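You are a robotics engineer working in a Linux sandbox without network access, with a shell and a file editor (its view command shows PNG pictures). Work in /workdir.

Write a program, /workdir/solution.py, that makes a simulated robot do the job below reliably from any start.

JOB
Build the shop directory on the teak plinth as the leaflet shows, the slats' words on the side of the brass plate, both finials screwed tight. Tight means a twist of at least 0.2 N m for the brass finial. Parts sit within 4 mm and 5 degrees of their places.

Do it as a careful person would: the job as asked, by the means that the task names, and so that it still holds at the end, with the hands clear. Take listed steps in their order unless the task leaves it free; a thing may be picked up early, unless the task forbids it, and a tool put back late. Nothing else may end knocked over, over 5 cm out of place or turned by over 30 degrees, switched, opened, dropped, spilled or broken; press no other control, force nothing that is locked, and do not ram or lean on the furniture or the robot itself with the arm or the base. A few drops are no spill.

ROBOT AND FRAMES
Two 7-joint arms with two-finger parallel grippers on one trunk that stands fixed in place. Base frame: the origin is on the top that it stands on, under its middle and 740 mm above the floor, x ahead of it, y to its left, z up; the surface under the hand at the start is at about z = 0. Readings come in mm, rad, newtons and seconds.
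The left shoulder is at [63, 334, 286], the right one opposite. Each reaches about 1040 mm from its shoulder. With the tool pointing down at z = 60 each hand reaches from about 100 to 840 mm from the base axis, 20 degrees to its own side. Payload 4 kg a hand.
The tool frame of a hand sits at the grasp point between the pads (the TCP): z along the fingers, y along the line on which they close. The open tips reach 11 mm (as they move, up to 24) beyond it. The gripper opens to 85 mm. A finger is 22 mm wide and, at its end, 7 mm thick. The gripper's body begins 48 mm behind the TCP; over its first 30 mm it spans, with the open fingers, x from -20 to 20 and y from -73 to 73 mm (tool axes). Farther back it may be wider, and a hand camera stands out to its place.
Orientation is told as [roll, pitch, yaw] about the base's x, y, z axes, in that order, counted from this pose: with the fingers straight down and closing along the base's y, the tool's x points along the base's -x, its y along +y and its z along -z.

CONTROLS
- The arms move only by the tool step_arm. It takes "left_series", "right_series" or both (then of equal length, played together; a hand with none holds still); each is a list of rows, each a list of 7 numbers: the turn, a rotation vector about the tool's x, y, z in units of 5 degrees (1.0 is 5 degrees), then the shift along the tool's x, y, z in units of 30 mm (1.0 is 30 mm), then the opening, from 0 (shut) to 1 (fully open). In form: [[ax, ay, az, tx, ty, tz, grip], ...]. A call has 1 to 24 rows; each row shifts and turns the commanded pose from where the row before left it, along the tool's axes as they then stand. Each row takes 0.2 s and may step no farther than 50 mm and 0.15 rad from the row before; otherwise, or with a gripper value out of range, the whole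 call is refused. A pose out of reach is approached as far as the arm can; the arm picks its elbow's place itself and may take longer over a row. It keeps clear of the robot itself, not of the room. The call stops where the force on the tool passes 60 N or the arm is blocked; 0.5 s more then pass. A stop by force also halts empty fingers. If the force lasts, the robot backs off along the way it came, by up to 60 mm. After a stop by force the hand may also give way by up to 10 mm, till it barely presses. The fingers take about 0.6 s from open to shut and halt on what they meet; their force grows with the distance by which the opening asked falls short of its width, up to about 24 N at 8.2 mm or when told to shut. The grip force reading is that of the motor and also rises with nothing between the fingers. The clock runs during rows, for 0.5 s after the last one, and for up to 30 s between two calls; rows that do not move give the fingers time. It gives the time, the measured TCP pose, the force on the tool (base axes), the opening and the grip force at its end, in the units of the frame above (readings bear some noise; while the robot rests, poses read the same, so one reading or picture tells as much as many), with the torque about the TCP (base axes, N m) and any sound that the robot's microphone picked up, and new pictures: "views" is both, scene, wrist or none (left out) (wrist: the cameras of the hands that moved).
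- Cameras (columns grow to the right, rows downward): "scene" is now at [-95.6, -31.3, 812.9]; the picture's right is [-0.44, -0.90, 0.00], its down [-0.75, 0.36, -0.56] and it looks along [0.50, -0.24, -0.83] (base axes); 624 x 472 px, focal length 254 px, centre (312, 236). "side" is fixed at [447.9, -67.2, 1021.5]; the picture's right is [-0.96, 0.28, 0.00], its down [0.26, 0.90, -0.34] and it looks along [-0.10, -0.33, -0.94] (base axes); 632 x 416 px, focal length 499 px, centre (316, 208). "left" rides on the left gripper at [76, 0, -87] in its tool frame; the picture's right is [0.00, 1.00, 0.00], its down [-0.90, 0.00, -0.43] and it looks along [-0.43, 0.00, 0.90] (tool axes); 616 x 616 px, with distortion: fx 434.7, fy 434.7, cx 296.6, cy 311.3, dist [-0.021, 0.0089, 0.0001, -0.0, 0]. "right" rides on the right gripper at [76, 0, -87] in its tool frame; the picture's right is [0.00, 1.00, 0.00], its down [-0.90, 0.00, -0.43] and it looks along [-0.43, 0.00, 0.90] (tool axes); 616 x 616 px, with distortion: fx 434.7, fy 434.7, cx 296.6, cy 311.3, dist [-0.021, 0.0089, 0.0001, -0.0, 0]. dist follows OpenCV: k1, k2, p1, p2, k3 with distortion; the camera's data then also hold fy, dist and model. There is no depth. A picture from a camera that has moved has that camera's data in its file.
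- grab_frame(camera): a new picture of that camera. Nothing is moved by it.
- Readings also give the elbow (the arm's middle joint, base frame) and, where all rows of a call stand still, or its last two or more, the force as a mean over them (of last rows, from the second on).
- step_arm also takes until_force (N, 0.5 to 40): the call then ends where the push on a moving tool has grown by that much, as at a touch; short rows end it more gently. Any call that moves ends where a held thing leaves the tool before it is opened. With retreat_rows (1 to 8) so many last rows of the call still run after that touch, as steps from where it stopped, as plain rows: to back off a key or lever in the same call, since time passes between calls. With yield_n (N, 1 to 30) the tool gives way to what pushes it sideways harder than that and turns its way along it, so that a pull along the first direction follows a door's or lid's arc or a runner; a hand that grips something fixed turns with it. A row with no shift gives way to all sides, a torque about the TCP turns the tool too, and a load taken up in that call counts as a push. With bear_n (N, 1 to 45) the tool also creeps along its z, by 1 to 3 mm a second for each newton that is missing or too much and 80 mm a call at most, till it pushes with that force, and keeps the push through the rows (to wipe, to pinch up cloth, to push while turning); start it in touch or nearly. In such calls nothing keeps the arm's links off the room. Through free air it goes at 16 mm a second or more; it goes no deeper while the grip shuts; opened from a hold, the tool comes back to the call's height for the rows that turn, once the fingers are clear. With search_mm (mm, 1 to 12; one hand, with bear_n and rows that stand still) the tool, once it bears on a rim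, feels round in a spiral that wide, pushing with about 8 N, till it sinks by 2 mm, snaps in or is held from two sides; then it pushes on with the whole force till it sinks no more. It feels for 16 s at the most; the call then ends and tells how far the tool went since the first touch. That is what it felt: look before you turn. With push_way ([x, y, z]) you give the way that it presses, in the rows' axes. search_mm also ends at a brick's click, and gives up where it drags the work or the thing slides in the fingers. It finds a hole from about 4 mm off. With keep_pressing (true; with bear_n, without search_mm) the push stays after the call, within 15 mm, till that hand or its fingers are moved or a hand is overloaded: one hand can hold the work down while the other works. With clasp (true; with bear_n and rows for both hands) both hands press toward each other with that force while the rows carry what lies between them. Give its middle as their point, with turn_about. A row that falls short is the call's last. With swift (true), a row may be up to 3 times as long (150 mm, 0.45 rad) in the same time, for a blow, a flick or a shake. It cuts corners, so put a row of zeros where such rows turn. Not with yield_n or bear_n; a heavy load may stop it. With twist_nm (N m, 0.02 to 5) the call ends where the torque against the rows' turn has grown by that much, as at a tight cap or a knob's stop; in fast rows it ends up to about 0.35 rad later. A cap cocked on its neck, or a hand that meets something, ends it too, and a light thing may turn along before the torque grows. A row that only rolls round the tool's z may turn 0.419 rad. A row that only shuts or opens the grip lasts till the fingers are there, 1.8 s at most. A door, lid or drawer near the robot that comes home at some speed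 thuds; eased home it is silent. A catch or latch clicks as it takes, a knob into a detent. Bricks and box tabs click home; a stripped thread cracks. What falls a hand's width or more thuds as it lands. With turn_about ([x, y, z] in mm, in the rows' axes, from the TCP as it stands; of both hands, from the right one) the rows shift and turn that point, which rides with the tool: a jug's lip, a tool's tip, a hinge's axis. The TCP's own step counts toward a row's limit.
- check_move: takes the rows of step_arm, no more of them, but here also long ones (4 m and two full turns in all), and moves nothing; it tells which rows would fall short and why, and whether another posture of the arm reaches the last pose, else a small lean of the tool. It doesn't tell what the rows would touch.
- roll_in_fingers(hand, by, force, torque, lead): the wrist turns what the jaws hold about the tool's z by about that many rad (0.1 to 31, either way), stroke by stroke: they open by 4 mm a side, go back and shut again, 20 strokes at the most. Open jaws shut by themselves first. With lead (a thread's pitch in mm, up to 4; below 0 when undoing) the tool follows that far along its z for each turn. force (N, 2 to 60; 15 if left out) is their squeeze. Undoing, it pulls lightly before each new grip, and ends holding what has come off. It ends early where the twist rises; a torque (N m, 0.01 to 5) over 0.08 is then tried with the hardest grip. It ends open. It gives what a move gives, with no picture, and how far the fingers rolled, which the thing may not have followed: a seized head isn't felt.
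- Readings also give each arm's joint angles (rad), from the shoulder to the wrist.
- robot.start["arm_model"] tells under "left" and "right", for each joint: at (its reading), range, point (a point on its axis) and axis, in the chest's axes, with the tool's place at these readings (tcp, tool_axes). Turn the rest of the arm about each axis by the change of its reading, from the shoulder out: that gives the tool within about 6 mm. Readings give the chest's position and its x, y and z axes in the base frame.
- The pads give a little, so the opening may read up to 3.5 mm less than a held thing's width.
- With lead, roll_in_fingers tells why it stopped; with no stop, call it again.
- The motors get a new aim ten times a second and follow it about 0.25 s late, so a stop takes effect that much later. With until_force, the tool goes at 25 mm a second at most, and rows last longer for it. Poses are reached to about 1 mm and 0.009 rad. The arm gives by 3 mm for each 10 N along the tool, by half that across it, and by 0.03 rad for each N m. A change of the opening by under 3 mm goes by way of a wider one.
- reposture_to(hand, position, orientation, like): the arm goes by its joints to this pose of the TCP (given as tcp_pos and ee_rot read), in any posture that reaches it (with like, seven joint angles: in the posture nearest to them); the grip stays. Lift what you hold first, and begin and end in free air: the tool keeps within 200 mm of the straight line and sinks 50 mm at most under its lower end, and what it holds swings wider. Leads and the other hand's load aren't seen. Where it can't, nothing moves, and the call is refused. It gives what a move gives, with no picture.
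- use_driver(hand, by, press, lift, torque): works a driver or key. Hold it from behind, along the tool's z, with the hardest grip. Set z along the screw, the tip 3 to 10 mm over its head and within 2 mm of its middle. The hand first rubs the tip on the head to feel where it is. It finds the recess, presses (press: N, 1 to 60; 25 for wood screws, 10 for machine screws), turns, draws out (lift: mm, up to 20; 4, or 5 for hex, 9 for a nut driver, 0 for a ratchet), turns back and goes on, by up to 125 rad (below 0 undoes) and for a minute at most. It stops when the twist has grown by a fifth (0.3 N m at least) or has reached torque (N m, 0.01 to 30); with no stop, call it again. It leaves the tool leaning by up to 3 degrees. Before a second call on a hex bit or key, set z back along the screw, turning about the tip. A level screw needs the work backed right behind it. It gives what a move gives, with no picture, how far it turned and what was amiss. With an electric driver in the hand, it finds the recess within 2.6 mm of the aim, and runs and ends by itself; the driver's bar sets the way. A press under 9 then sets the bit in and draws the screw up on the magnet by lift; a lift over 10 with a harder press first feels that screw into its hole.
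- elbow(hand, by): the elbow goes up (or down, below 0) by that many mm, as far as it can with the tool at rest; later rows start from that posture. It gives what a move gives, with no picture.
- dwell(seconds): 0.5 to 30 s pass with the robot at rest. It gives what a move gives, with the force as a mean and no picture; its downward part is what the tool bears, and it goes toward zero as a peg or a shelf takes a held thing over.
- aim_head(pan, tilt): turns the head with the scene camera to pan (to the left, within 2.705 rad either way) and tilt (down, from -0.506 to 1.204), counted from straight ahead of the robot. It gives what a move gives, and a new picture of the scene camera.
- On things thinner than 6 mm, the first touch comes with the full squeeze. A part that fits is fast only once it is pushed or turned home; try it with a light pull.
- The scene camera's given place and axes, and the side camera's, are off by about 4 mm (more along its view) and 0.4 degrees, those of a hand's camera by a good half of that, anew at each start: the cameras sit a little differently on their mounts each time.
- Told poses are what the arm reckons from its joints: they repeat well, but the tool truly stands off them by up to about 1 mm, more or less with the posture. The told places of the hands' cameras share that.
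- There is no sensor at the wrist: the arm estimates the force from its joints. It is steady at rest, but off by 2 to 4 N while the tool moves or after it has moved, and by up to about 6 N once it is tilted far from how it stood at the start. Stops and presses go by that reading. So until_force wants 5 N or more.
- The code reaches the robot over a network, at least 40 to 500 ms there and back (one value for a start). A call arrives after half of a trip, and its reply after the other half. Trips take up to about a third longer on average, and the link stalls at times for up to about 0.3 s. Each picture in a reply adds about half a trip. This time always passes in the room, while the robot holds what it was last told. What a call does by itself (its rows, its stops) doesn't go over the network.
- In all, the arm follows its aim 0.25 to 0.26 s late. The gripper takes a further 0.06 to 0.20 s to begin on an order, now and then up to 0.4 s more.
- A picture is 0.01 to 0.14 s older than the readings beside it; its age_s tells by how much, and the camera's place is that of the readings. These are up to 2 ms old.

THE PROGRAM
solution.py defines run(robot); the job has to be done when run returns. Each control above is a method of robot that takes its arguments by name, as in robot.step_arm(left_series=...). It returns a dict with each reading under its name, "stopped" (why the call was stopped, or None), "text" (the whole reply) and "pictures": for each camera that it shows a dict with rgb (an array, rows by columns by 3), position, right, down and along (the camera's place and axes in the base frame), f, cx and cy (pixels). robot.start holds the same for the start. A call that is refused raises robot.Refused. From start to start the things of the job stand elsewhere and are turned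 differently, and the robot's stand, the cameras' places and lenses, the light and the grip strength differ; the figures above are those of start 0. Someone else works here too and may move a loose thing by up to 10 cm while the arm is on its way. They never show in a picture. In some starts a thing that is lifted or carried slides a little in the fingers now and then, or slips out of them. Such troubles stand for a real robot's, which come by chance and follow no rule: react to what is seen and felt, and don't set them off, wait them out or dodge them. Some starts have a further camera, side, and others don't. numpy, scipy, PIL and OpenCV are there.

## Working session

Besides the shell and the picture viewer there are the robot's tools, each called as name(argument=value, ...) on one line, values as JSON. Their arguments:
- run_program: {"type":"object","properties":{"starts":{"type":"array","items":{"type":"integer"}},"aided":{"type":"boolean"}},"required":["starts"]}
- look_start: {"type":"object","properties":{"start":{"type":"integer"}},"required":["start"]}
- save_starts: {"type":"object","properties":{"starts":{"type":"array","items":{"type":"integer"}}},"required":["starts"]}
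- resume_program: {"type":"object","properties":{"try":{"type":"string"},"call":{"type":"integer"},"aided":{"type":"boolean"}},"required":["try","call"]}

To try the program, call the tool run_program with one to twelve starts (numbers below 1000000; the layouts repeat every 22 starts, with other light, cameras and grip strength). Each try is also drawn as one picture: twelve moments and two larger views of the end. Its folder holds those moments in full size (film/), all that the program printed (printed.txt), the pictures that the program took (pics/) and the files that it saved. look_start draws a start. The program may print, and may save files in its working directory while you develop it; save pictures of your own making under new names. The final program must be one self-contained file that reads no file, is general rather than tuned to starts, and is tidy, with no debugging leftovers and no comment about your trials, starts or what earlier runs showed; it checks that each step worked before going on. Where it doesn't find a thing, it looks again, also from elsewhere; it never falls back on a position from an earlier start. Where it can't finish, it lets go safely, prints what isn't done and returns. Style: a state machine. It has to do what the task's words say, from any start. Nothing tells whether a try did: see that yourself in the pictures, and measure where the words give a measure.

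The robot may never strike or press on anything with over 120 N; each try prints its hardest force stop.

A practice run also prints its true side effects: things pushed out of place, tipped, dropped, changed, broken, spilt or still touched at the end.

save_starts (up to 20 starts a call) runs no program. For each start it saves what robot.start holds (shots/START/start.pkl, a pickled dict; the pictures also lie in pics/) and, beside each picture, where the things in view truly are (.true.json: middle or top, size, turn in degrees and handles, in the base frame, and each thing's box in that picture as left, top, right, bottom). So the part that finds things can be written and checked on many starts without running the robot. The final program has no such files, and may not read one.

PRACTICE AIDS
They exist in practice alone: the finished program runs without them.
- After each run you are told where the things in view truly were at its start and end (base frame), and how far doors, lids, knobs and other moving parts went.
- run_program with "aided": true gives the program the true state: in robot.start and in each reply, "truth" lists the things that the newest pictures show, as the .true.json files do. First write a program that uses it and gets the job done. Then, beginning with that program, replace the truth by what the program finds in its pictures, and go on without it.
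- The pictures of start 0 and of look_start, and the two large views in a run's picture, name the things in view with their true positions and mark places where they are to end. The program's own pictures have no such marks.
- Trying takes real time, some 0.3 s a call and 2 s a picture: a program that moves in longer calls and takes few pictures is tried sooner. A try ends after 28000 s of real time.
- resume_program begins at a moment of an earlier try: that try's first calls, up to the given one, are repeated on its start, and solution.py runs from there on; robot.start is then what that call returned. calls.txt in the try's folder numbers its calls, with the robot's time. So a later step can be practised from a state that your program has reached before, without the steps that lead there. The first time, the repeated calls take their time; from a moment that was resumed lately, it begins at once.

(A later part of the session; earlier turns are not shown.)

```bash
cd /workdir && cat src/d_find.py src/e_parts.py
```

```text
# ---------------------------------------------------------------- finding things by their colour


def level_grid(centre, radius, cell, z):
    steps = np.arange(-round(radius / cell), round(radius / cell) + 1) * cell
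    return np.stack(np.meshgrid(centre[0] + steps, centre[1] + steps, [z]), -1)[:, :, 0]


def plan_view(views, colour, grid):
    """A colour's mean over the views at each point of the grid."""
    total, count = np.zeros((2, *grid.shape[:-1]), np.float32)
    for view in views:
        value, shown = view.read(colour, grid)
        total += value * shown
        count += shown
    return total / np.maximum(count, 1)


def find_patches(views, colour, length, width, z, centre, radius, allowed, count=3):
    """The places and headings on a level where a rectangle of that colour stands out best."""
    cell, border = (5.0, 15.0) if width > 50 else (2.5, 10.0)
    grid = level_grid(centre, radius + length / 2 + border, cell, z)
    image = plan_view(views, colour, grid)
    size, middle = image.shape, (len(image) - 1) / 2
    along, across, strip = (2 * round(side / cell / 2 - 0.4) + 1 for side in (length, width, border))
    best, headings = np.full(size, -1, np.float32), np.zeros(size)
    for yaw in np.arange(0, math.pi, min(0.5, 1.1 * min(width, 25) / length)) if length > width else (0, 0.5, 1):
        spin = cv2.getRotationMatrix2D((middle, middle), math.degrees(yaw), 1)
        level = cv2.warpAffine(image, spin, size)
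        sides, ends = cv2.blur(level, (along, strip)), cv2.blur(level, (strip, across))
        score = cv2.blur(level, (along, across)) - 0.4 * sum(
            np.roll(sides, s * ((across + strip) // 2 + 2), 0) + np.roll(ends, s * ((along + strip) // 2 + 2), 1)
            for s in (-1, 1))
        score = cv2.warpAffine(score, spin, size, flags=cv2.WARP_INVERSE_MAP)
        headings[score > best] = yaw
        best = np.maximum(best, score)
    best[~allowed(grid) | (np.linalg.norm((grid - centre)[..., :2], axis=2) > radius)] = -1
    patches = []
    for _ in range(count):
        row, column = np.unravel_index(best.argmax(), size)
        if best[row, column] > 0.12:
            patches.append((grid[row, column], headings[row, column]))
        cv2.circle(best, (int(column), int(row)), round(max(0.2 * length, 20) / cell), -1, -1)
    return patches


def cover(view, thing, pose, rim_width=0):
    """The pixels that a thing would cover, as masks of those sure and those allowed to show its colour.

    With rim_width the second mask is a rim around the thing. Also returns the masks' window in the picture.
    """
    sure, whole = ([np.clip(view.project(points), -2000, 2000) for points in bodies]
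                   for bodies in (thing.lit(pose), thing.bodies(pose)))
    pixels = np.vstack(whole)
    low = np.clip(pixels.min(0) - 2 * rim_width - 1, 0, view.free.shape[::-1]).astype(int)
    high = np.clip(pixels.max(0) + 2 * rim_width + 2, 0, view.free.shape[::-1]).astype(int)
    window = np.s_[low[1]:high[1], low[0]:high[0]]
    masks = np.zeros((2, *view.free[window].shape), np.uint8)
    if masks.size:
        for mask, outlines in zip(masks, (sure, whole)):
            for outline in outlines:
                cv2.fillConvexPoly(mask, cv2.convexHull(np.round((outline - low) * 16).astype(np.int32)), 1, shift=4)
        if rim_width:
            inner = cv2.dilate(masks[1], np.ones((3, 3), np.uint8), iterations=rim_width)
            masks[1] = cv2.dilate(inner, np.ones((3, 3), np.uint8), iterations=rim_width) - inner
    return masks * view.free[window], window


def evidence(views, thing, pose):
    """Pixels of the right colour that the thing would cover, less those that should have it and do not."""
    total = 0.0
    for view in views:
        (sure, allowed), window = cover(view, thing, pose)
        colour = view.maps[thing.colour][window]
        total += float((sure * (0.7 * colour - 0.4) + 0.3 * allowed * colour).sum())
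    return total


def likeness(views, thing, pose):
    """The share of the thing that shows its colour, less the share of its surroundings that does."""
    coloured, area = np.zeros(2), np.full(2, 30.0)
    for view in views:
        masks, window = cover(view, thing, pose, 4)
        coloured += (masks * view.maps[thing.colour][window]).sum((1, 2))
        area += masks.sum((1, 2))
    return float(coloured / area @ [1, -1])


def climb(merit, pose, moves, rounds=7):
    """Shifts and turns a pose, by shrinking moves in the room's axes, to where its merit is highest."""
    best, chance = merit(pose), np.random.default_rng(0)
    for scale in np.geomspace(1, 0.06, rounds):
        mixed = np.linalg.qr(chance.normal(size=(len(moves),) * 2))[0] @ moves
        for move in np.vstack([moves, mixed]) * scale:
            for sign in (1, -1):
                start = best
                for _ in range(6):
                    trial = pose.turned(sign * move[3:], pose.p).shifted(sign * move[:3])
                    score = merit(trial)
                    if score <= best:
                        break
                    pose, best = trial, score
                if best > start:
                    break
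    return pose, best


def candidates(views, thing, centre, radius, room):
    """The poses in which the thing might be resting, the likeliest first."""
    relief, found = room.relief(without=[thing]), []
    for attitude, floor in thing.rests:
        length, width, lift = thing.patch(attitude)
        z = floor + thing.half_height(attitude) + lift
        allowed = lambda grid: room.could_rest(relief, grid, floor)
        for place, yaw in find_patches(views, thing.colour, length, width, z, centre, radius, allowed):
            pose = thing.resting(place, yaw, attitude, floor)
            pose, _ = climb(functools.partial(evidence, views, thing), pose, thing.moves(pose), 3)
            if not room.taken(thing, pose):
                found.append((likeness(views, thing, pose), pose))
    return [pose for score, pose in sorted(found, key=lambda entry: -entry[0]) if score > 0.12]


# ---------------------------------------------------------------- the parts
# A part's frame has its origin in the middle of its body, with z up and x along its length when it is in place.
# The brass plate and the words face -y. A post's groove faces +x.

SLAT_ORDER = ("blue", "yellow", "green", "white", "red", "black")
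PLINTH_SIZE = vec(250, 110, 39)
POST_SIZE = vec(22, 22, 188)
SLAT_SIZE = vec(150, 6, 26)
RAIL_SIZE = vec(200, 28, 14)
FINIAL_SIZE = vec(26.8, 26.8, 24)
RACK_SIZE = vec(250, 110, 17)
HOLDER_SIZE = vec(150, 70, 32)
SOCKET_X, SOCKET_WIDTH, SOCKET_DEPTH = 79.0, 22.7, 30.6
GROOVE_FLOOR, GROOVE_MOUTH = 3.6, 10.0
STUD_X, STUD_LENGTH, TENON = -3.0, 23.0, 30.0
HOLE_X, HOLE_RADIUS = 82.0, 3.6
DECK = PLINTH_SIZE[2] / 2
FRAME_TOP = DECK + POST_SIZE[2] - SOCKET_DEPTH

UPRIGHT = np.eye(3)
ON_FACE = turn([-math.pi / 2, 0, 0])
ON_END = turn([0, math.pi / 2, 0])
UPSIDE_DOWN = turn([math.pi, 0, 0])
HALF_TURN = turn([0, 0, math.pi])
QUARTER_TURNS = [turn(UP * k * math.pi / 2) for k in range(4)]


def corners(size):
    return box(*[(-side / 2, side / 2) for side in size])


def rim(size, z, x=0.0, trim=0.0, face=UP):
    """The four edges of a level rectangle, shortened by trim at the corners."""
    a, b = size[0] / 2, size[1] / 2
    return ([((x - a + trim, s * b, z), (x + a - trim, s * b, z), face, (0, s, 0)) for s in (-1, 1)]
            + [((x + s * a, trim - b, z), (x + s * a, b - trim, z), face, (s, 0, 0)) for s in (-1, 1)])


def face_rim(size, normal, trim=0.0):
    """The four edges of one face of a box."""
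    R = np.round(turn_onto(UP, normal))
    turned = np.abs(R.T) @ size
    return [[R @ np.array(item, float) for item in edge] for edge in rim(turned, turned[2] / 2, trim=trim)]


def uprights(size):
    return [(corner, corner * [1, 1, -1], np.sign(corner) * [1, 0, 0], np.sign(corner) * [0, 1, 0])
            for corner in corners(size)[::2]]


def circle(radius, z, x=0.0, count=12):
    return np.array([vec(x, 0, z) + radius * direction(2 * math.pi * k / count) for k in range(count)])


def ring(radius, z, x=0.0, count=12):
    points = circle(radius, z, x, count)
    return [(a, b, UP, unit((a + b) / 2 - vec(x, 0, z))) for a, b in zip(points, np.roll(points, 1, 0))]


def post_top():
    half, mouth = POST_SIZE[0] / 2, GROOVE_MOUTH / 2
    outline = [(half, -mouth), (half, -half), (-half, -half), (-half, half), (half, half), (half, mouth),
               (GROOVE_FLOOR, mouth), (GROOVE_FLOOR, -mouth), (half, -mouth)]
    return [((*a, POST_SIZE[2] / 2), (*b, POST_SIZE[2] / 2), UP) for a, b in zip(outline, outline[1:])]


SOCKET_EDGES = Edges([edge for x in (-SOCKET_X, SOCKET_X) for edge in rim([SOCKET_WIDTH] * 2, DECK, x, trim=1)],
                     4, dark=-1)
PLINTH_OUTLINE = Edges(rim(PLINTH_SIZE, DECK, trim=7), 12)
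POST_TOP_EDGES = Edges(post_top(), 3)
POST_FOOT_EDGES = Edges([edge for z in (0, TENON) for edge in rim(POST_SIZE, z - POST_SIZE[2] / 2, trim=1, face=-UP)], 3)
HOLE_EDGES = Edges([edge for x in (-HOLE_X, HOLE_X) for edge in ring(HOLE_RADIUS, RAIL_SIZE[2] / 2, x, 8)])


def steady_score(views, edges, pose, reach=1):
    """How well most of the views bear out the edges."""
    return float(np.median([edge_score(view, edges, pose, reach) for view in views]))


def mean_colour(views, colour, points):
    values, shown = np.concatenate([view.read(colour, points) for view in views], 1)
    return float((values * shown).sum() / max(shown.sum(), 1))


class Thing:
    """A box-like thing on the table: what it looks like, and where it is believed to be."""

    rests = [(UPRIGHT, 0)]
    twins = [UPRIGHT, HALF_TURN]
    glossy = False

    def __init__(self, name, size, colour):
        """rests lists the ways it can lie, as attitude and floor; twins the turns that leave its looks alike."""
        self.name, self.size, self.colour = name, size, colour
        self.bulk = box(*[np.linspace(-side / 2, side / 2, 2 + int(side / 12)) for side in size])
        self.pose = None

    def contains(self, point):
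        return bool(np.all(np.abs(self.pose.inverse() @ point) < self.size / 2 + 3))

    def half_height(self, R):
        return float(-(self.bulk @ R[2]).min())

    def resting(self, place, yaw, attitude, floor=0.0):
        return Pose(at_height(place, floor + self.half_height(attitude)), turn(UP * yaw) @ attitude)

    def bodies(self, pose):
        """The convex bodies that it is made of, as their corners in the room."""
        return [pose @ corners(self.size)]

    def lit(self, pose):
        """The bodies or faces that are sure to show its colour. The sides of a glossy thing mirror the table."""
        if not self.glossy:
            return self.bodies(pose)
        points = corners(self.size)
        return [pose @ points[points[:, axis] * pose.R[2, axis] > 0] for axis in np.flatnonzero(abs(pose.R[2]) > 0.55)]

    def patch(self, attitude):
        """Length and width of the coloured patch that it makes from above, and its height over the middle."""
        length, width, _ = np.abs(attitude) @ self.size
        return length, max(width, 7), self.half_height(attitude) * (1 if self.glossy else 0.5)

    def focus(self, pose):
        """The point to look at."""
        return np.vstack(self.lit(pose)).mean(0)

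    def viewing(self, pose, bearing):
        """The side, slant and distance of two views that tell its pose."""
        extent = np.ptp(self.lit(pose)[0], axis=0).max()
        middle, apart = (heading(pose.R[:, self.size.argmax()]), math.pi / 2) if extent > 60 else (bearing, 0.95)
        return [(middle + sign * apart, 0.45, 140 + 0.7 * extent) for sign in (-1, 1)]

    def edges(self, pose):
        return Edges(face_rim(self.size, pose.top, trim=0.1 * self.size.min()), 7)

    def freedoms(self, pose, lift=0.0, lean=0.0):
        """How far to shift and turn it about its own axes for like effect; lift and lean weigh the unlevel ones."""
        vertical = pose.top != 0
        levers = np.maximum(np.roll(self.size, 1), np.roll(self.size, 2))
        return np.r_[np.where(vertical, lift, 1.0), np.where(vertical, 1.0, lean) * 2 / levers]

    def moves(self, pose, lift=0.0, lean=0.0):
        steps = 4 * self.freedoms(pose, lift, lean)
        return (np.kron(np.eye(2), pose.R.T) * steps[:, None])[steps > 0]

    def refine(self, views, pose):
        """The pose that fits pictures from several sides best, starting from a rough one."""
        merit = functools.partial(evidence, views, self)
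        level, level_merit = climb(merit, pose.levelled(), self.moves(pose.levelled(), 1))
        leaning, leaning_merit = climb(merit, level, self.moves(level, 1, 1))
        slopes = abs(leaning.R[2, self.size.argmax()]) > 0.06 or leaning.tilt > 0.33
        if slopes and leaning_merit > level_merit + 0.1 * abs(level_merit):
            return climb(merit, leaning, self.moves(leaning, 1, 1))[0]
        return self.grounded(views, self.polish(views, level, 1.0))

    def grounded(self, views, pose):
        """Set down on the table, or on another known floor, if it is nearly there."""
        underside = max(0.0, pose.p[2] - self.half_height(pose.R))
        floor = min([0] + [floor for _, floor in self.rests], key=lambda floor: abs(floor - underside))
        if abs(floor - underside) > 3.5:
            return pose
        return self.polish(views, Pose(at_height(pose.p, floor + self.half_height(pose.R)), pose.R))

    def polish(self, views, pose, lift=0.0):
        """A level pose that is nearly right, drawn onto the edges in the pictures."""
        return fit_edges(views, self.edges(pose), pose, 2 * self.freedoms(pose, lift), (8, 5, 3, 2, 2))[0]

    def shows(self, views, pose):
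        """Whether the pictures bear out that it lies so."""
        return likeness(views, self, pose) > 0.25

    def adopt(self, pose, hint=None):
        """Believes in that one of the poses which look alike that is nearest to the last."""
        hint = hint or self.pose or pose
        self.pose = min((Pose(pose.p, pose.R @ twin) for twin in self.twins), key=hint.angle_to)


class Plinth(Thing):
    def __init__(self):
        super().__init__("plinth", PLINTH_SIZE, "teak")

    def edges(self, pose):
        return PLINTH_OUTLINE + SOCKET_EDGES

    def refine(self, views, pose):
        return self.polish(views, climb(functools.partial(evidence, views, self), pose, self.moves(pose))[0])

    def viewing(self, pose, bearing):
        return [(pose.yaw + side, 0.5, 330) for side in (-math.pi / 2, math.pi / 2)]

    def plate_share(self, views, side):
        """How much brass the middle of a long side shows, beyond what its ends do."""
        views = [view for view in views if side * (self.pose.inverse() @ view.camera.p)[1] > PLINTH_SIZE[1] / 2 + 20]
        if not views:
            return 0.0
        middle, ends = (self.pose @ box(xs, [side * PLINTH_SIZE[1] / 2], range(-6, 7, 2))
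                        for xs in (range(-48, 49, 2), [*range(-110, -70, 2), *range(70, 110, 2)]))
        return max(mean_colour(views, colour, middle) - mean_colour(views, colour, ends)
                   for colour in ("brass", "yellow"))


class Part(Thing):
    """A thing to be fitted: its home in the plinth's frame, and the grasps in its own frame that fit it."""

    halfway_ups = []
    play = vec(3.5, 3.5, 3.5)

    def __init__(self, name, size, colour, home):
        super().__init__(name, size, colour)
        self.home = home
        self.fitted = False

    def homes(self):
        return [self.home]

    def sits(self, pose):
        """Whether a pose in the plinth's frame is its home, as far as pictures can tell."""
        return any(np.all(abs(pose.p - home.p) < self.play) and pose.angle_to(home) < 0.07 for home in self.homes())

    def guises(self, pose):
        """Poses that are as good as this one."""
        return [pose]

    def grasp_cost(self, rank):
        return 0.0

    def width(self, grasp):
        return float(self.size[np.abs(grasp.R[:, 1]).argmax()])

    def in_hand(self, views, held):
        """Its pose in the tool's frame, after it may have slid and swung between the pads, and how well that fits."""
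        pose, share = self.fit_in_hand(views, held, (10, 6, 3, 2, 2))
        if share > 0.8:
            return pose, share
        slips = itertools.product(np.arange(-3, 15, 1.5), np.arange(-0.6, 0.6, 0.02))
        trials = [held.turned([0, swing, 0], UP * 17).shifted(UP * slide) for slide, swing in slips]
        trials.sort(key=lambda trial: 0.3 * held.angle_to(trial) - steady_score(views, self.held_edges, trial, 2))
        fits = [self.fit_in_hand(views, trial, (4, 3, 2, 2)) for trial in trials[:6]]
        return max([(pose, share)] + fits, key=lambda fit: fit[1] - 0.3 * held.angle_to(fit[0]))

    def fit_in_hand(self, views, held, reaches):
        across = np.abs(held.R[1]) > 0.9
        sigma = np.r_[np.where(across, 0.3, 2.0), np.where(across, 0.03, 0.004)]
        return fit_edges(views, self.held_edges, held, sigma, reaches)


class Post(Part):
    glossy = True
    rests = [(UPRIGHT, 6), (ON_END, 0), (ON_END, 30)]
    twins = [UPRIGHT]
    grasps = [tool_down((0, 0, 80), side * math.pi / 2, lean)
              for sides in ((-1, 1), (0, 2)) for lean in (0, 0.13, 0.26) for side in sides]
    held_edges = POST_TOP_EDGES + Edges(uprights(POST_SIZE), 12) + POST_FOOT_EDGES

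    def __init__(self, name, side):
        home = Pose((side * SOCKET_X, 0, FRAME_TOP - POST_SIZE[2] / 2), HALF_TURN if side > 0 else UPRIGHT)
        super().__init__(name, POST_SIZE, "white", home)
        self.bulk = np.vstack([self.bulk, circle(3, POST_SIZE[2] / 2 + STUD_LENGTH, STUD_X, 4)])

    def grasp_cost(self, rank):
        return rank // 2

    def half_height(self, R):
        return float(np.abs(R[2]) @ self.size) / 2

    def edges(self, pose):
        return POST_TOP_EDGES if pose.top[2] else super().edges(pose)

    def refine(self, views, pose):
        if not pose.top[2]:
            lying = super().refine(views, pose)
            return max((Pose(lying.p, lying.R @ flip) for flip in (UPRIGHT, UPSIDE_DOWN)),
                       key=lambda guess: self.stud_shows(views, guess))
        pose = climb(functools.partial(evidence, views, self), pose, self.moves(pose, 1))[0]
        fits = [self.polish(views, pose.nudged(vec(0, 0, 0, 0, 0, yaw)), 1.0)
                for yaw in np.arange(0, 2 * math.pi, math.pi / 6)]
        return max(fits, key=lambda fit: self.groove_shows(views, fit))

    def in_hand(self, views, held):
        """Its head tells how far it slid. Its foot is the edge that stays while the background changes."""
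        slides = [held.shifted(slide * held.R[:, 2]) for slide in np.arange(-22, 22, 0.5)]
        held = max(slides, key=lambda pose: edge_score(views[0], POST_TOP_EDGES, pose))
        swings = [held.turned([0, swing, 0], held @ (UP * 88)) for swing in np.arange(-0.1, 0.1, 0.002)]
        held = max(swings, key=lambda pose: steady_score(views, POST_FOOT_EDGES, pose))
        return self.fit_in_hand(views, held, (2, 2, 2))

    def stud_shows(self, views, pose):
        stud = pose @ box(range(-5, 6), range(-5, 6), POST_SIZE[2] / 2 + np.arange(8, 20, 2))
        return mean_colour(views, "grey", stud) - mean_colour(views, "bare", stud)

    def groove_shows(self, views, pose):
        notch = pose @ box(np.arange(5.5, 10), np.arange(-3, 4), [POST_SIZE[2] / 2])
        return np.mean([edge_score(view, POST_TOP_EDGES, pose) for view in views]) - 0.3 * mean_colour(
            views, "white", notch)


class Slat(Part):
    glossy = True
    play = vec(9, 3, 3.5)
    rests = [(UPRIGHT, 8), (UPRIGHT, 39), (ON_FACE, 0), (ON_FACE, 34)]
    twins = [UPRIGHT, HALF_TURN, UPSIDE_DOWN, HALF_TURN @ UPSIDE_DOWN]
    grasps = [tool_down((36, 0, 23), 0), tool_down((-36, 0, 23), math.pi)]
    halfway_ups = [turn([-0.42, 0, 0]) @ -UP]
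    held_edges = Edges(face_rim(SLAT_SIZE, UP), 3) + Edges(uprights(SLAT_SIZE), 4) + Edges(
        [((x, -3, -13), (x, 3, -13), (x / 75, 0, 0)) for x in (-75, 75)], 3)

    def __init__(self, colour):
        home = Pose((0, 0, DECK + SLAT_SIZE[2] * (SLAT_ORDER.index(colour) + 0.5)))
        super().__init__(colour + " slat", SLAT_SIZE, colour, home)
        self.read = False

    def viewing(self, pose, bearing):
        if not pose.top[2]:
            return super().viewing(pose, bearing)
        in_rack = 17 < pose.p[2] < 25
        return [(heading(pose.R[:, 1] if in_rack else -pose.R[:, 1]), 0.8, 230), (bearing, 0.2, 220)]

    @staticmethod
    def legible(sight, normal):
        """Whether a face with this normal is seen large enough along a line of sight."""
        return sight @ normal / norm(sight) ** 2 > 0.0018

    def ink(self, view, pose):
        """The face toward -y as a picture of what stands out from the paint, or None where the view is too poor."""
        x, z = np.meshgrid(np.arange(-62, 62.1, 0.25), np.arange(10, -10.1, -0.25))
        pixels = view.project(pose @ np.stack([x, np.full_like(x, -SLAT_SIZE[1] / 2), z], -1))
        if not self.legible(view.camera.p - pose.p, -pose.R[:, 1]) or view.sample(view.free, pixels).mean() < 0.99:
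            return None
        tone = view.sample(view.tone, pixels).mean(2)
        return np.abs(tone - np.median(tone))

    def read_words(self, views):
        """Turns the believed pose so that the words are on its front."""
        for flip in (UPRIGHT, HALF_TURN):
            pose = Pose(self.pose.p, self.pose.R @ flip)
            inks = [ink for ink in (self.ink(view, pose) for view in views) if ink is not None]
            if inks:
                self.read = min((ink > 0.3).mean() for ink in inks) > 0.03
                self.pose = pose if self.read else Pose(pose.p, pose.R @ HALF_TURN)
                return


class Rail(Part):
    rests = [(UPRIGHT, 0), (ON_FACE, 0), (UPRIGHT, 39)]
    twins = [UPRIGHT]
    grasps = [tool_down((0, 0, 19), side) for side in (0, math.pi)]
    halfway_ups = [vec(0, y, z) for y in (-0.79, 0.79) for z in (-0.61, 0.61)]
    held_edges = Edges(face_rim(RAIL_SIZE, UP, trim=4), 8) + HOLE_EDGES

    def __init__(self):
        super().__init__("top rail", RAIL_SIZE, "teak", Pose((0, 0, FRAME_TOP + RAIL_SIZE[2] / 2)))

    def homes(self):
        return [self.home, Pose(self.home.p, HALF_TURN)]

    def edges(self, pose):
        return self.held_edges if pose.top[2] > 0 else super().edges(pose)

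    def adopt(self, pose, hint=None):
        self.pose = Pose(pose.p, pose.R @ UPSIDE_DOWN) if pose.R[2, 2] < 0 else pose


class Finial(Part):
    HEAD = np.vstack([circle(13.5, -6), circle(13.5, 7), circle(7, 10.8), [[0, 0, 12]]])
    NECK = np.vstack([circle(8, -12), circle(8, -6)])
    SPINS = [turn(UP * k * math.pi / 6) for k in range(12)]

    rests = [(UPRIGHT, 0), (UPRIGHT, 39)]
    twins = [UPRIGHT]
    grasps = [tool_down((0, 0, 14.5), k * math.pi / 6) for k in range(12)]
    halfway_ups = [sign * axis for axis in np.eye(3)[:2] for sign in (-1, 1)]

    def __init__(self, name, side):
        home = Pose((side * HOLE_X, 0, FRAME_TOP + RAIL_SIZE[2] + FINIAL_SIZE[2] / 2))
        super().__init__(name, FINIAL_SIZE, "brass", home)
        self.bulk = np.vstack([self.HEAD, self.NECK])
        self.tight = False

    def sits(self, pose):
        return self.tight and norm(pose.p - self.home.p) < 4.5

    def homes(self):
        return [Pose(self.home.p, spin) for spin in self.SPINS]

    def guises(self, pose):
        return [Pose(pose.p, pose.R @ spin) for spin in self.SPINS[:3]] if pose.top[2] else [pose]

    def bodies(self, pose):
        return [pose @ self.HEAD, pose @ self.NECK]

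    def patch(self, attitude):
        return 22, 22, 0

    def refine(self, views, pose):
        return self.grounded(views, self.polish(views, Pose(pose.p), 1.0))

    def polish(self, views, pose, lift=0.0):
        return climb(functools.partial(evidence, views, self), pose, self.moves(pose, lift))[0]
```

```bash
cd /workdir && cat src/f_room.py src/g_arm.py
```

```text
# ---------------------------------------------------------------- the map of the table

MAP_CORNER, MAP_SIZE = vec(-450, -1150), vec(1500, 1700)
COARSE, FINE = 10.0, 2.5
UNSEEN, WALL = 290.0, 2000.0
FEET = [vec(0, 0, 0), vec(60, 330, 0), vec(60, -330, 0)]


def cells(points, cell):
    """The row and the column of the map's cell under each point."""
    index = np.clip(((points[..., :2] - MAP_CORNER) / cell).astype(int), 0, (MAP_SIZE / cell - 1).astype(int))
    return index[..., 1], index[..., 0]


def footprint(points, cell):
    """Which cells of the map lie under the convex hull of the points."""
    mask = np.zeros((MAP_SIZE / cell).astype(int)[::-1], np.uint8)
    return cv2.fillConvexPoly(mask, cv2.convexHull(np.stack(cells(points, cell)[::-1], 1).astype(np.int32)), 1) > 0


def grown(image, margin, cell):
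    side = 2 * round(margin / cell) + 1
    return cv2.dilate(image.astype(np.float32), cv2.getStructuringElement(cv2.MORPH_ELLIPSE, (side, side)))


class Relief:
    """The height of what stands at each place."""

    def __init__(self, heights):
        self.layers = {0: heights}

    def at(self, points, margin=0):
        if margin not in self.layers:
            self.layers[margin] = grown(self.layers[0], margin, FINE)
        return self.layers[margin][cells(points, FINE)]

    def gap(self, points, margin):
        """How far the points stay above all that is within a margin of them."""
        return float((points[:, 2] - self.at(points, margin)).min())

    def hand_gap(self, tool, opening):
        """The same for a hand at work, whose fingers may come closer to things than the rest of it."""
        points = hand_points(round(opening))
        fingers, points = points[:, 2] > -30, tool @ points
        return min(self.gap(points[fingers], 2.5), self.gap(points[~fingers], 12.5) - 5)

    def in_sight(self, point, eye):
        return self.gap(point + np.linspace(0.15, 1, 40)[:, None] * (eye - point), 5) > 0


class Room:
    """The known things, and a bound on the height of all else, from wherever the bare table showed."""

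    def __init__(self, things):
        self.things = things
        xs, ys = (np.arange(COARSE / 2, size, COARSE) + corner for size, corner in zip(MAP_SIZE, MAP_CORNER))
        self.grid = np.stack(np.meshgrid(xs, ys, [0]), -1)[:, :, 0]
        self.bound = np.full(self.grid.shape[:2], UNSEEN, np.float32)
        self.feet = np.min([np.linalg.norm(self.grid - foot, axis=2) for foot in FEET], 0) < 75
        self.explained = np.zeros_like(self.feet)
        self.table = self.air = np.ones_like(self.feet)

    def absorb(self, view):
        bare = (cv2.blur(view.maps["bare"] * view.free, (7, 7)) > 0.75).astype(np.float32)
        for z in np.arange(0, UNSEEN, 12):
            seen = view.sample(bare, view.project(self.grid + UP * z)) > 0.5
            self.bound[seen] = np.minimum(self.bound[seen], z)

    def outline_table(self):
        """Takes the table to end where its bare top does, and a wall to rise there, except by the right arm."""
        bare = cv2.morphologyEx((self.bound == 0).astype(np.uint8), cv2.MORPH_OPEN, np.ones((3, 3), np.uint8))
        _, labels = cv2.connectedComponents(grown(bare, 30, COARSE).astype(np.uint8))
        top = np.vstack([self.grid[(labels == np.bincount(labels[bare > 0]).argmax()) & (bare > 0)], FEET])
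        self.table = footprint(top, COARSE)
        self.air = footprint(np.vstack([top, FEET[1] + circle(80, 0), FEET[2] + circle(490, 0, count=24)]), COARSE)

    def explain(self, thing):
        """From now on the thing's own shape stands for whatever hid the table around it."""
        self.explained |= grown(footprint(thing.pose @ thing.bulk, COARSE), 30, COARSE) > 0

    def relief(self, without=()):
        hidden = self.table & ~self.explained & ~(grown(self.feet, 60, COARSE) > 0)
        coarse = np.where(self.air, self.bound * hidden, WALL).astype(np.float32)
        heights = cv2.resize(coarse, None, fx=COARSE / FINE, fy=COARSE / FINE, interpolation=cv2.INTER_NEAREST)
        for thing in self.things:
            if thing.pose is not None and thing not in without:
                points = thing.pose @ thing.bulk
                under = footprint(points, FINE)
                heights[under] = np.maximum(heights[under], points[:, 2].max())
        return Relief(heights)

    def could_rest(self, relief, places, floor):
        """Where a thing could have its middle when its underside is at that height."""
        open_top = self.table & ~self.feet & (grown(self.bound == 0, 70, COARSE) > 0)
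        return open_top[cells(places, COARSE)] & (relief.at(places, 5) >= floor - 3)

    def taken(self, thing, pose):
        """Whether another thing of the same colour is known to be there."""
        return any(other is not thing and other.pose is not None and other.colour == thing.colour
                   and other.contains(pose.p) for other in self.things)

    def open_spots(self, relief):
        """Places on the free table, each with its distance from the nearest thing or edge."""
        free = self.table & ~self.feet & (relief.at(self.grid, 5) == 0)
        space = cv2.distanceTransform(free.astype(np.uint8), cv2.DIST_L2, 5)[::3, ::3] * COARSE
        return list(zip(self.grid[::3, ::3][space >= 30], space[space >= 30]))


# ---------------------------------------------------------------- the arms

UPPER_ARM, FOREARM, TOOL_LENGTH = 420.8, 314.4, 309.5
CRUISE_GAP, PILLAR_RADIUS = 28.0, 50.0


class Trouble(Exception):
    """A step did not go as it should."""


def waypoints(poses, stride, twist):
    """The poses of the rows that lead through the given ones, easing in and out and slowing at corners."""
    marks, knots = [0.0], [poses[0]]
    for before, here, after in zip(poses, poses[1:], [*poses[2:], poses[-1]]):
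        come, go = here.p - before.p, after.p - here.p
        corner = angle_between(come, go) if min(norm(come), norm(go)) > 0.5 else 0.0
        marks.append(marks[-1] + max(norm(come) / stride, before.angle_to(here) / twist) + 1e-6)
        marks.append(marks[-1] + corner * (corner > 0.5) + 1e-6)
        knots += [here, here]
    count = math.ceil(marks[-1])
    speeds = np.ones(count) if count < 3 else vec(0.33, 0.67, *np.ones(count - 2), 0.67, 0.33)
    places = np.interp(np.cumsum(speeds) / speeds.sum() * marks[-1], marks, range(len(marks)))
    return [knots[int(place)].toward(knots[math.ceil(place)], place % 1) for place in places]


class Arm:
    """One arm: where it is, where it was last told to be (aim), and what it holds."""

    def __init__(self, robot, side):
        self.robot, self.side = robot, side
        self.shoulder = np.array(robot.start["arm_model"][side]["point"][1]) + robot.start["chest position"]
        self.mount = self.table_hue = None
        self.grip = 1.0
        self.load = self.held = self.held_opening = None
        self.read(robot.start)
        self.aim = self.pose

    def read(self, reply):
        def value(name):
            return np.array(reply[f"{self.side}_{name}"], float)

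        self.pose = Pose(value("tcp_pos"), Rotation.from_euler("xyz", value("ee_rot")).as_matrix() @ TOOL_DOWN)
        self.opening, self.joints = float(value("grip_width")), value("joint angles")
        if self.load:
            self.load.pose = self.pose @ self.held
            if self.opening < 0.4 * self.held_opening or "left the tool" in (reply["stopped"] or ""):
                lost, self.load, self.aim = self.load, None, self.pose
                lost.pose = Pose(at_height(lost.pose.p, 15), lost.pose.R)
                raise Trouble(f"the {lost.name} slipped out of the fingers")
        return reply["stopped"]

    def wrist(self, pose):
        return pose.backed(TOOL_LENGTH).p

    def bearing(self, pose):
        return heading(self.wrist(pose) - self.shoulder)

    def roll(self, pose):
        """The wrist's roll at a pose: 0 with the camera turned away from the shoulder."""
        return wrap(heading(pose.R[:, 1]) + math.pi / 2 - self.bearing(pose))

    def reaches(self, pose, spare=0.0):
        """Whether the joints allow a pose with the elbow up; spare (0 to 1) asks for some room to spare."""
        x, y, z = self.wrist(pose) - self.shoulder
        span = math.hypot(x, y, z)
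        if not 250 + 15 * spare < span < 731 - 20 * spare or math.hypot(x, y) < 90:
            return False
        drop = math.acos((span ** 2 + FOREARM ** 2 - UPPER_ARM ** 2) / (2 * span * FOREARM)) - math.asin(z / span)
        forearm = math.cos(drop) * direction(math.atan2(y, x)) - math.sin(drop) * UP
        return angle_between(forearm, pose.R[:, 2]) < 2.0 and abs(self.roll(pose)) < 2.85 - 0.25 * spare

    def leeway(self, pose):
        """How far the hand stays from the trunk and from the other arm's base."""
        points = pose @ hand_points(85)
        pillars = [foot for foot in FEET if norm((foot - self.shoulder)[:2]) > 100]
        return min(np.linalg.norm((points - foot)[:, :2], axis=1).min() for foot in pillars) - PILLAR_RADIUS

    def swing(self, start, goal, count):
        """Poses on a way round the shoulder, with the hand turning the way that its last joint allows."""
        yaw = wrap(self.bearing(goal) - self.bearing(start)) + self.roll(goal) - self.roll(start)
        rest = rotvec_of(turn(-UP * yaw) @ goal.R @ start.R.T)
        first, last = self.wrist(start) - self.shoulder, self.wrist(goal) - self.shoulder
        sweep = wrap(heading(last) - heading(first))
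        poses = []
        for t in np.linspace(0, 1, count):
            radius = (1 - t) * norm(first[:2]) + t * norm(last[:2])
            tool = Pose(self.shoulder + radius * direction(heading(first) + t * sweep),
                        turn(UP * yaw * t) @ turn(t * rest) @ start.R).backed(-TOOL_LENGTH)
            poses.append(Pose(at_height(tool.p, (1 - t) * start.p[2] + t * goal.p[2]), tool.R))
        return poses

    def route(self, goal, relief):
        """A way to the goal that rises once, just enough to clear all things, or None."""
        points = hand_points(round(self.opening))
        if self.load:
            points = np.vstack([points, self.held @ self.load.bulk])
        poses = self.swing(self.aim, goal, 41)
        lifts = maximum_filter1d([max(0.0, CRUISE_GAP - relief.gap(pose @ points, 17.5)) for pose in poses], 3)
        needs = lifts + [pose.p[2] for pose in poses]
        levels = np.minimum(np.maximum.accumulate(needs), np.maximum.accumulate(needs[::-1])[::-1])
        poses = [Pose(at_height(pose.p, z), pose.R) for pose, z in zip(poses, levels)]
        return [self.aim, *poses, goal] if levels.max() < 560 else None

    def rows(self, poses):
        steps = [a.inverse() @ b for a, b in zip([self.aim, *poses], poses)]
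        return [[*map(float, rotvec_of(step.R) / math.radians(5)), *map(float, step.p / 30), self.grip]
                for step in steps]

    def allows(self, poses):
        """Whether the arm can go through the poses, by its own judgement."""
        try:
            reply = self.robot.check_move(**{f"{self.side}_series": self.rows(poses)})
        except self.robot.Refused:
            return False
        return "would fall short" not in reply["text"]

    def allows_tour(self, *stations):
        """The same for swings from station to station, each a list of poses that it goes straight through."""
        poses = [self.aim]
        for station in stations:
            poses += self.swing(poses[-1], station[0], 5)[1:] + station[1:]
        return self.allows(poses[1:])

    def follow(self, poses, settle=0, **options):
        """Goes through the poses, rests for settle rows, and returns why it was stopped, or None."""
        rows = self.rows(poses) + [[0.0] * 6 + [self.grip]] * settle
        for first in range(0, len(rows), 24):
            stopped = self.read(self.robot.step_arm(**{f"{self.side}_series": rows[first:first + 24]}, **options))
            if stopped:
                self.aim = self.pose
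                return stopped
        self.aim = poses[-1] if poses else self.aim
        return None

    def push(self, goal, force=None, stride=4.0):
        """A slow straight move that may end in touch with something. Returns how far it fell short along the way."""
        start = self.aim
        self.follow(waypoints([start, goal], stride, 0.03), 1, **({"until_force": force} if force else {}))
        return float((goal.p - self.pose.p) @ unit(goal.p - start.p))

    def move(self, *poses, stride=25.0, **options):
        """A move through free air."""
        stopped = self.follow(waypoints([self.aim, *poses], stride, 0.12), 1, **options)
        miss = self.aim.inverse() @ self.pose
        self.aim = self.aim.toward(self.pose, 1.0 if norm(miss.p) > 1.5 else 0.3)
        if stopped or norm(miss.p) > 12 or miss.angle_to(Pose()) > 0.1:
            raise Trouble(f"the {self.side} arm did not get where it should ({stopped or 'it fell short'})")

    def set_opening(self, width):
        grip = float(np.clip(width / FULL_OPENING, 0, 1))
        if grip != self.grip or abs(width - self.opening) > 3:
            self.grip = grip
            self.follow([], 1)

    def close_on(self, part, grasp):
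        """Shuts the fingers and checks that they hold something as wide as the part."""
        self.set_opening(0)
        if not max(1.5, part.width(grasp) - 4.5) < self.opening < part.width(grasp) + 3:
            self.set_opening(self.opening + 14)
            raise Trouble(f"the fingers did not get hold of the {part.name}")
        self.load, self.held, self.held_opening = part, grasp.inverse(), self.opening

    def let_go(self, spare=14.0):
        self.load = None
        self.set_opening(self.opening + spare)

    def roll_screw(self, torque, lead):
        """Screws on what is between the fingers for some turns. Returns why it ended early, or None."""
        stopped = self.read(self.robot.roll_in_fingers(hand=self.side, by=31, force=15, torque=torque, lead=lead))
        self.aim, self.grip = self.pose, self.opening / FULL_OPENING
        return stopped

    def carrying(self, pose):
        """The tool's pose that brings the load to a pose."""
        return pose @ self.held.inverse()

    def picture(self):
        return self.robot.grab_frame(camera=self.side)["pictures"][self.side]

    def calibrate(self, pictures):
        """Learns the camera's place and colours from pictures taken over the table with the hand open."""
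        self.mount = next(filter(None, map(find_mount, pictures)), None)
        if self.mount is None:
            raise Trouble(f"the {self.side} camera does not show its fingers clearly")
        self.table_hue = find_table_hue(pictures, self.mount)

    def look(self, picture=None):
        return View(picture or self.picture(), self.mount, self.opening, self.table_hue)
```

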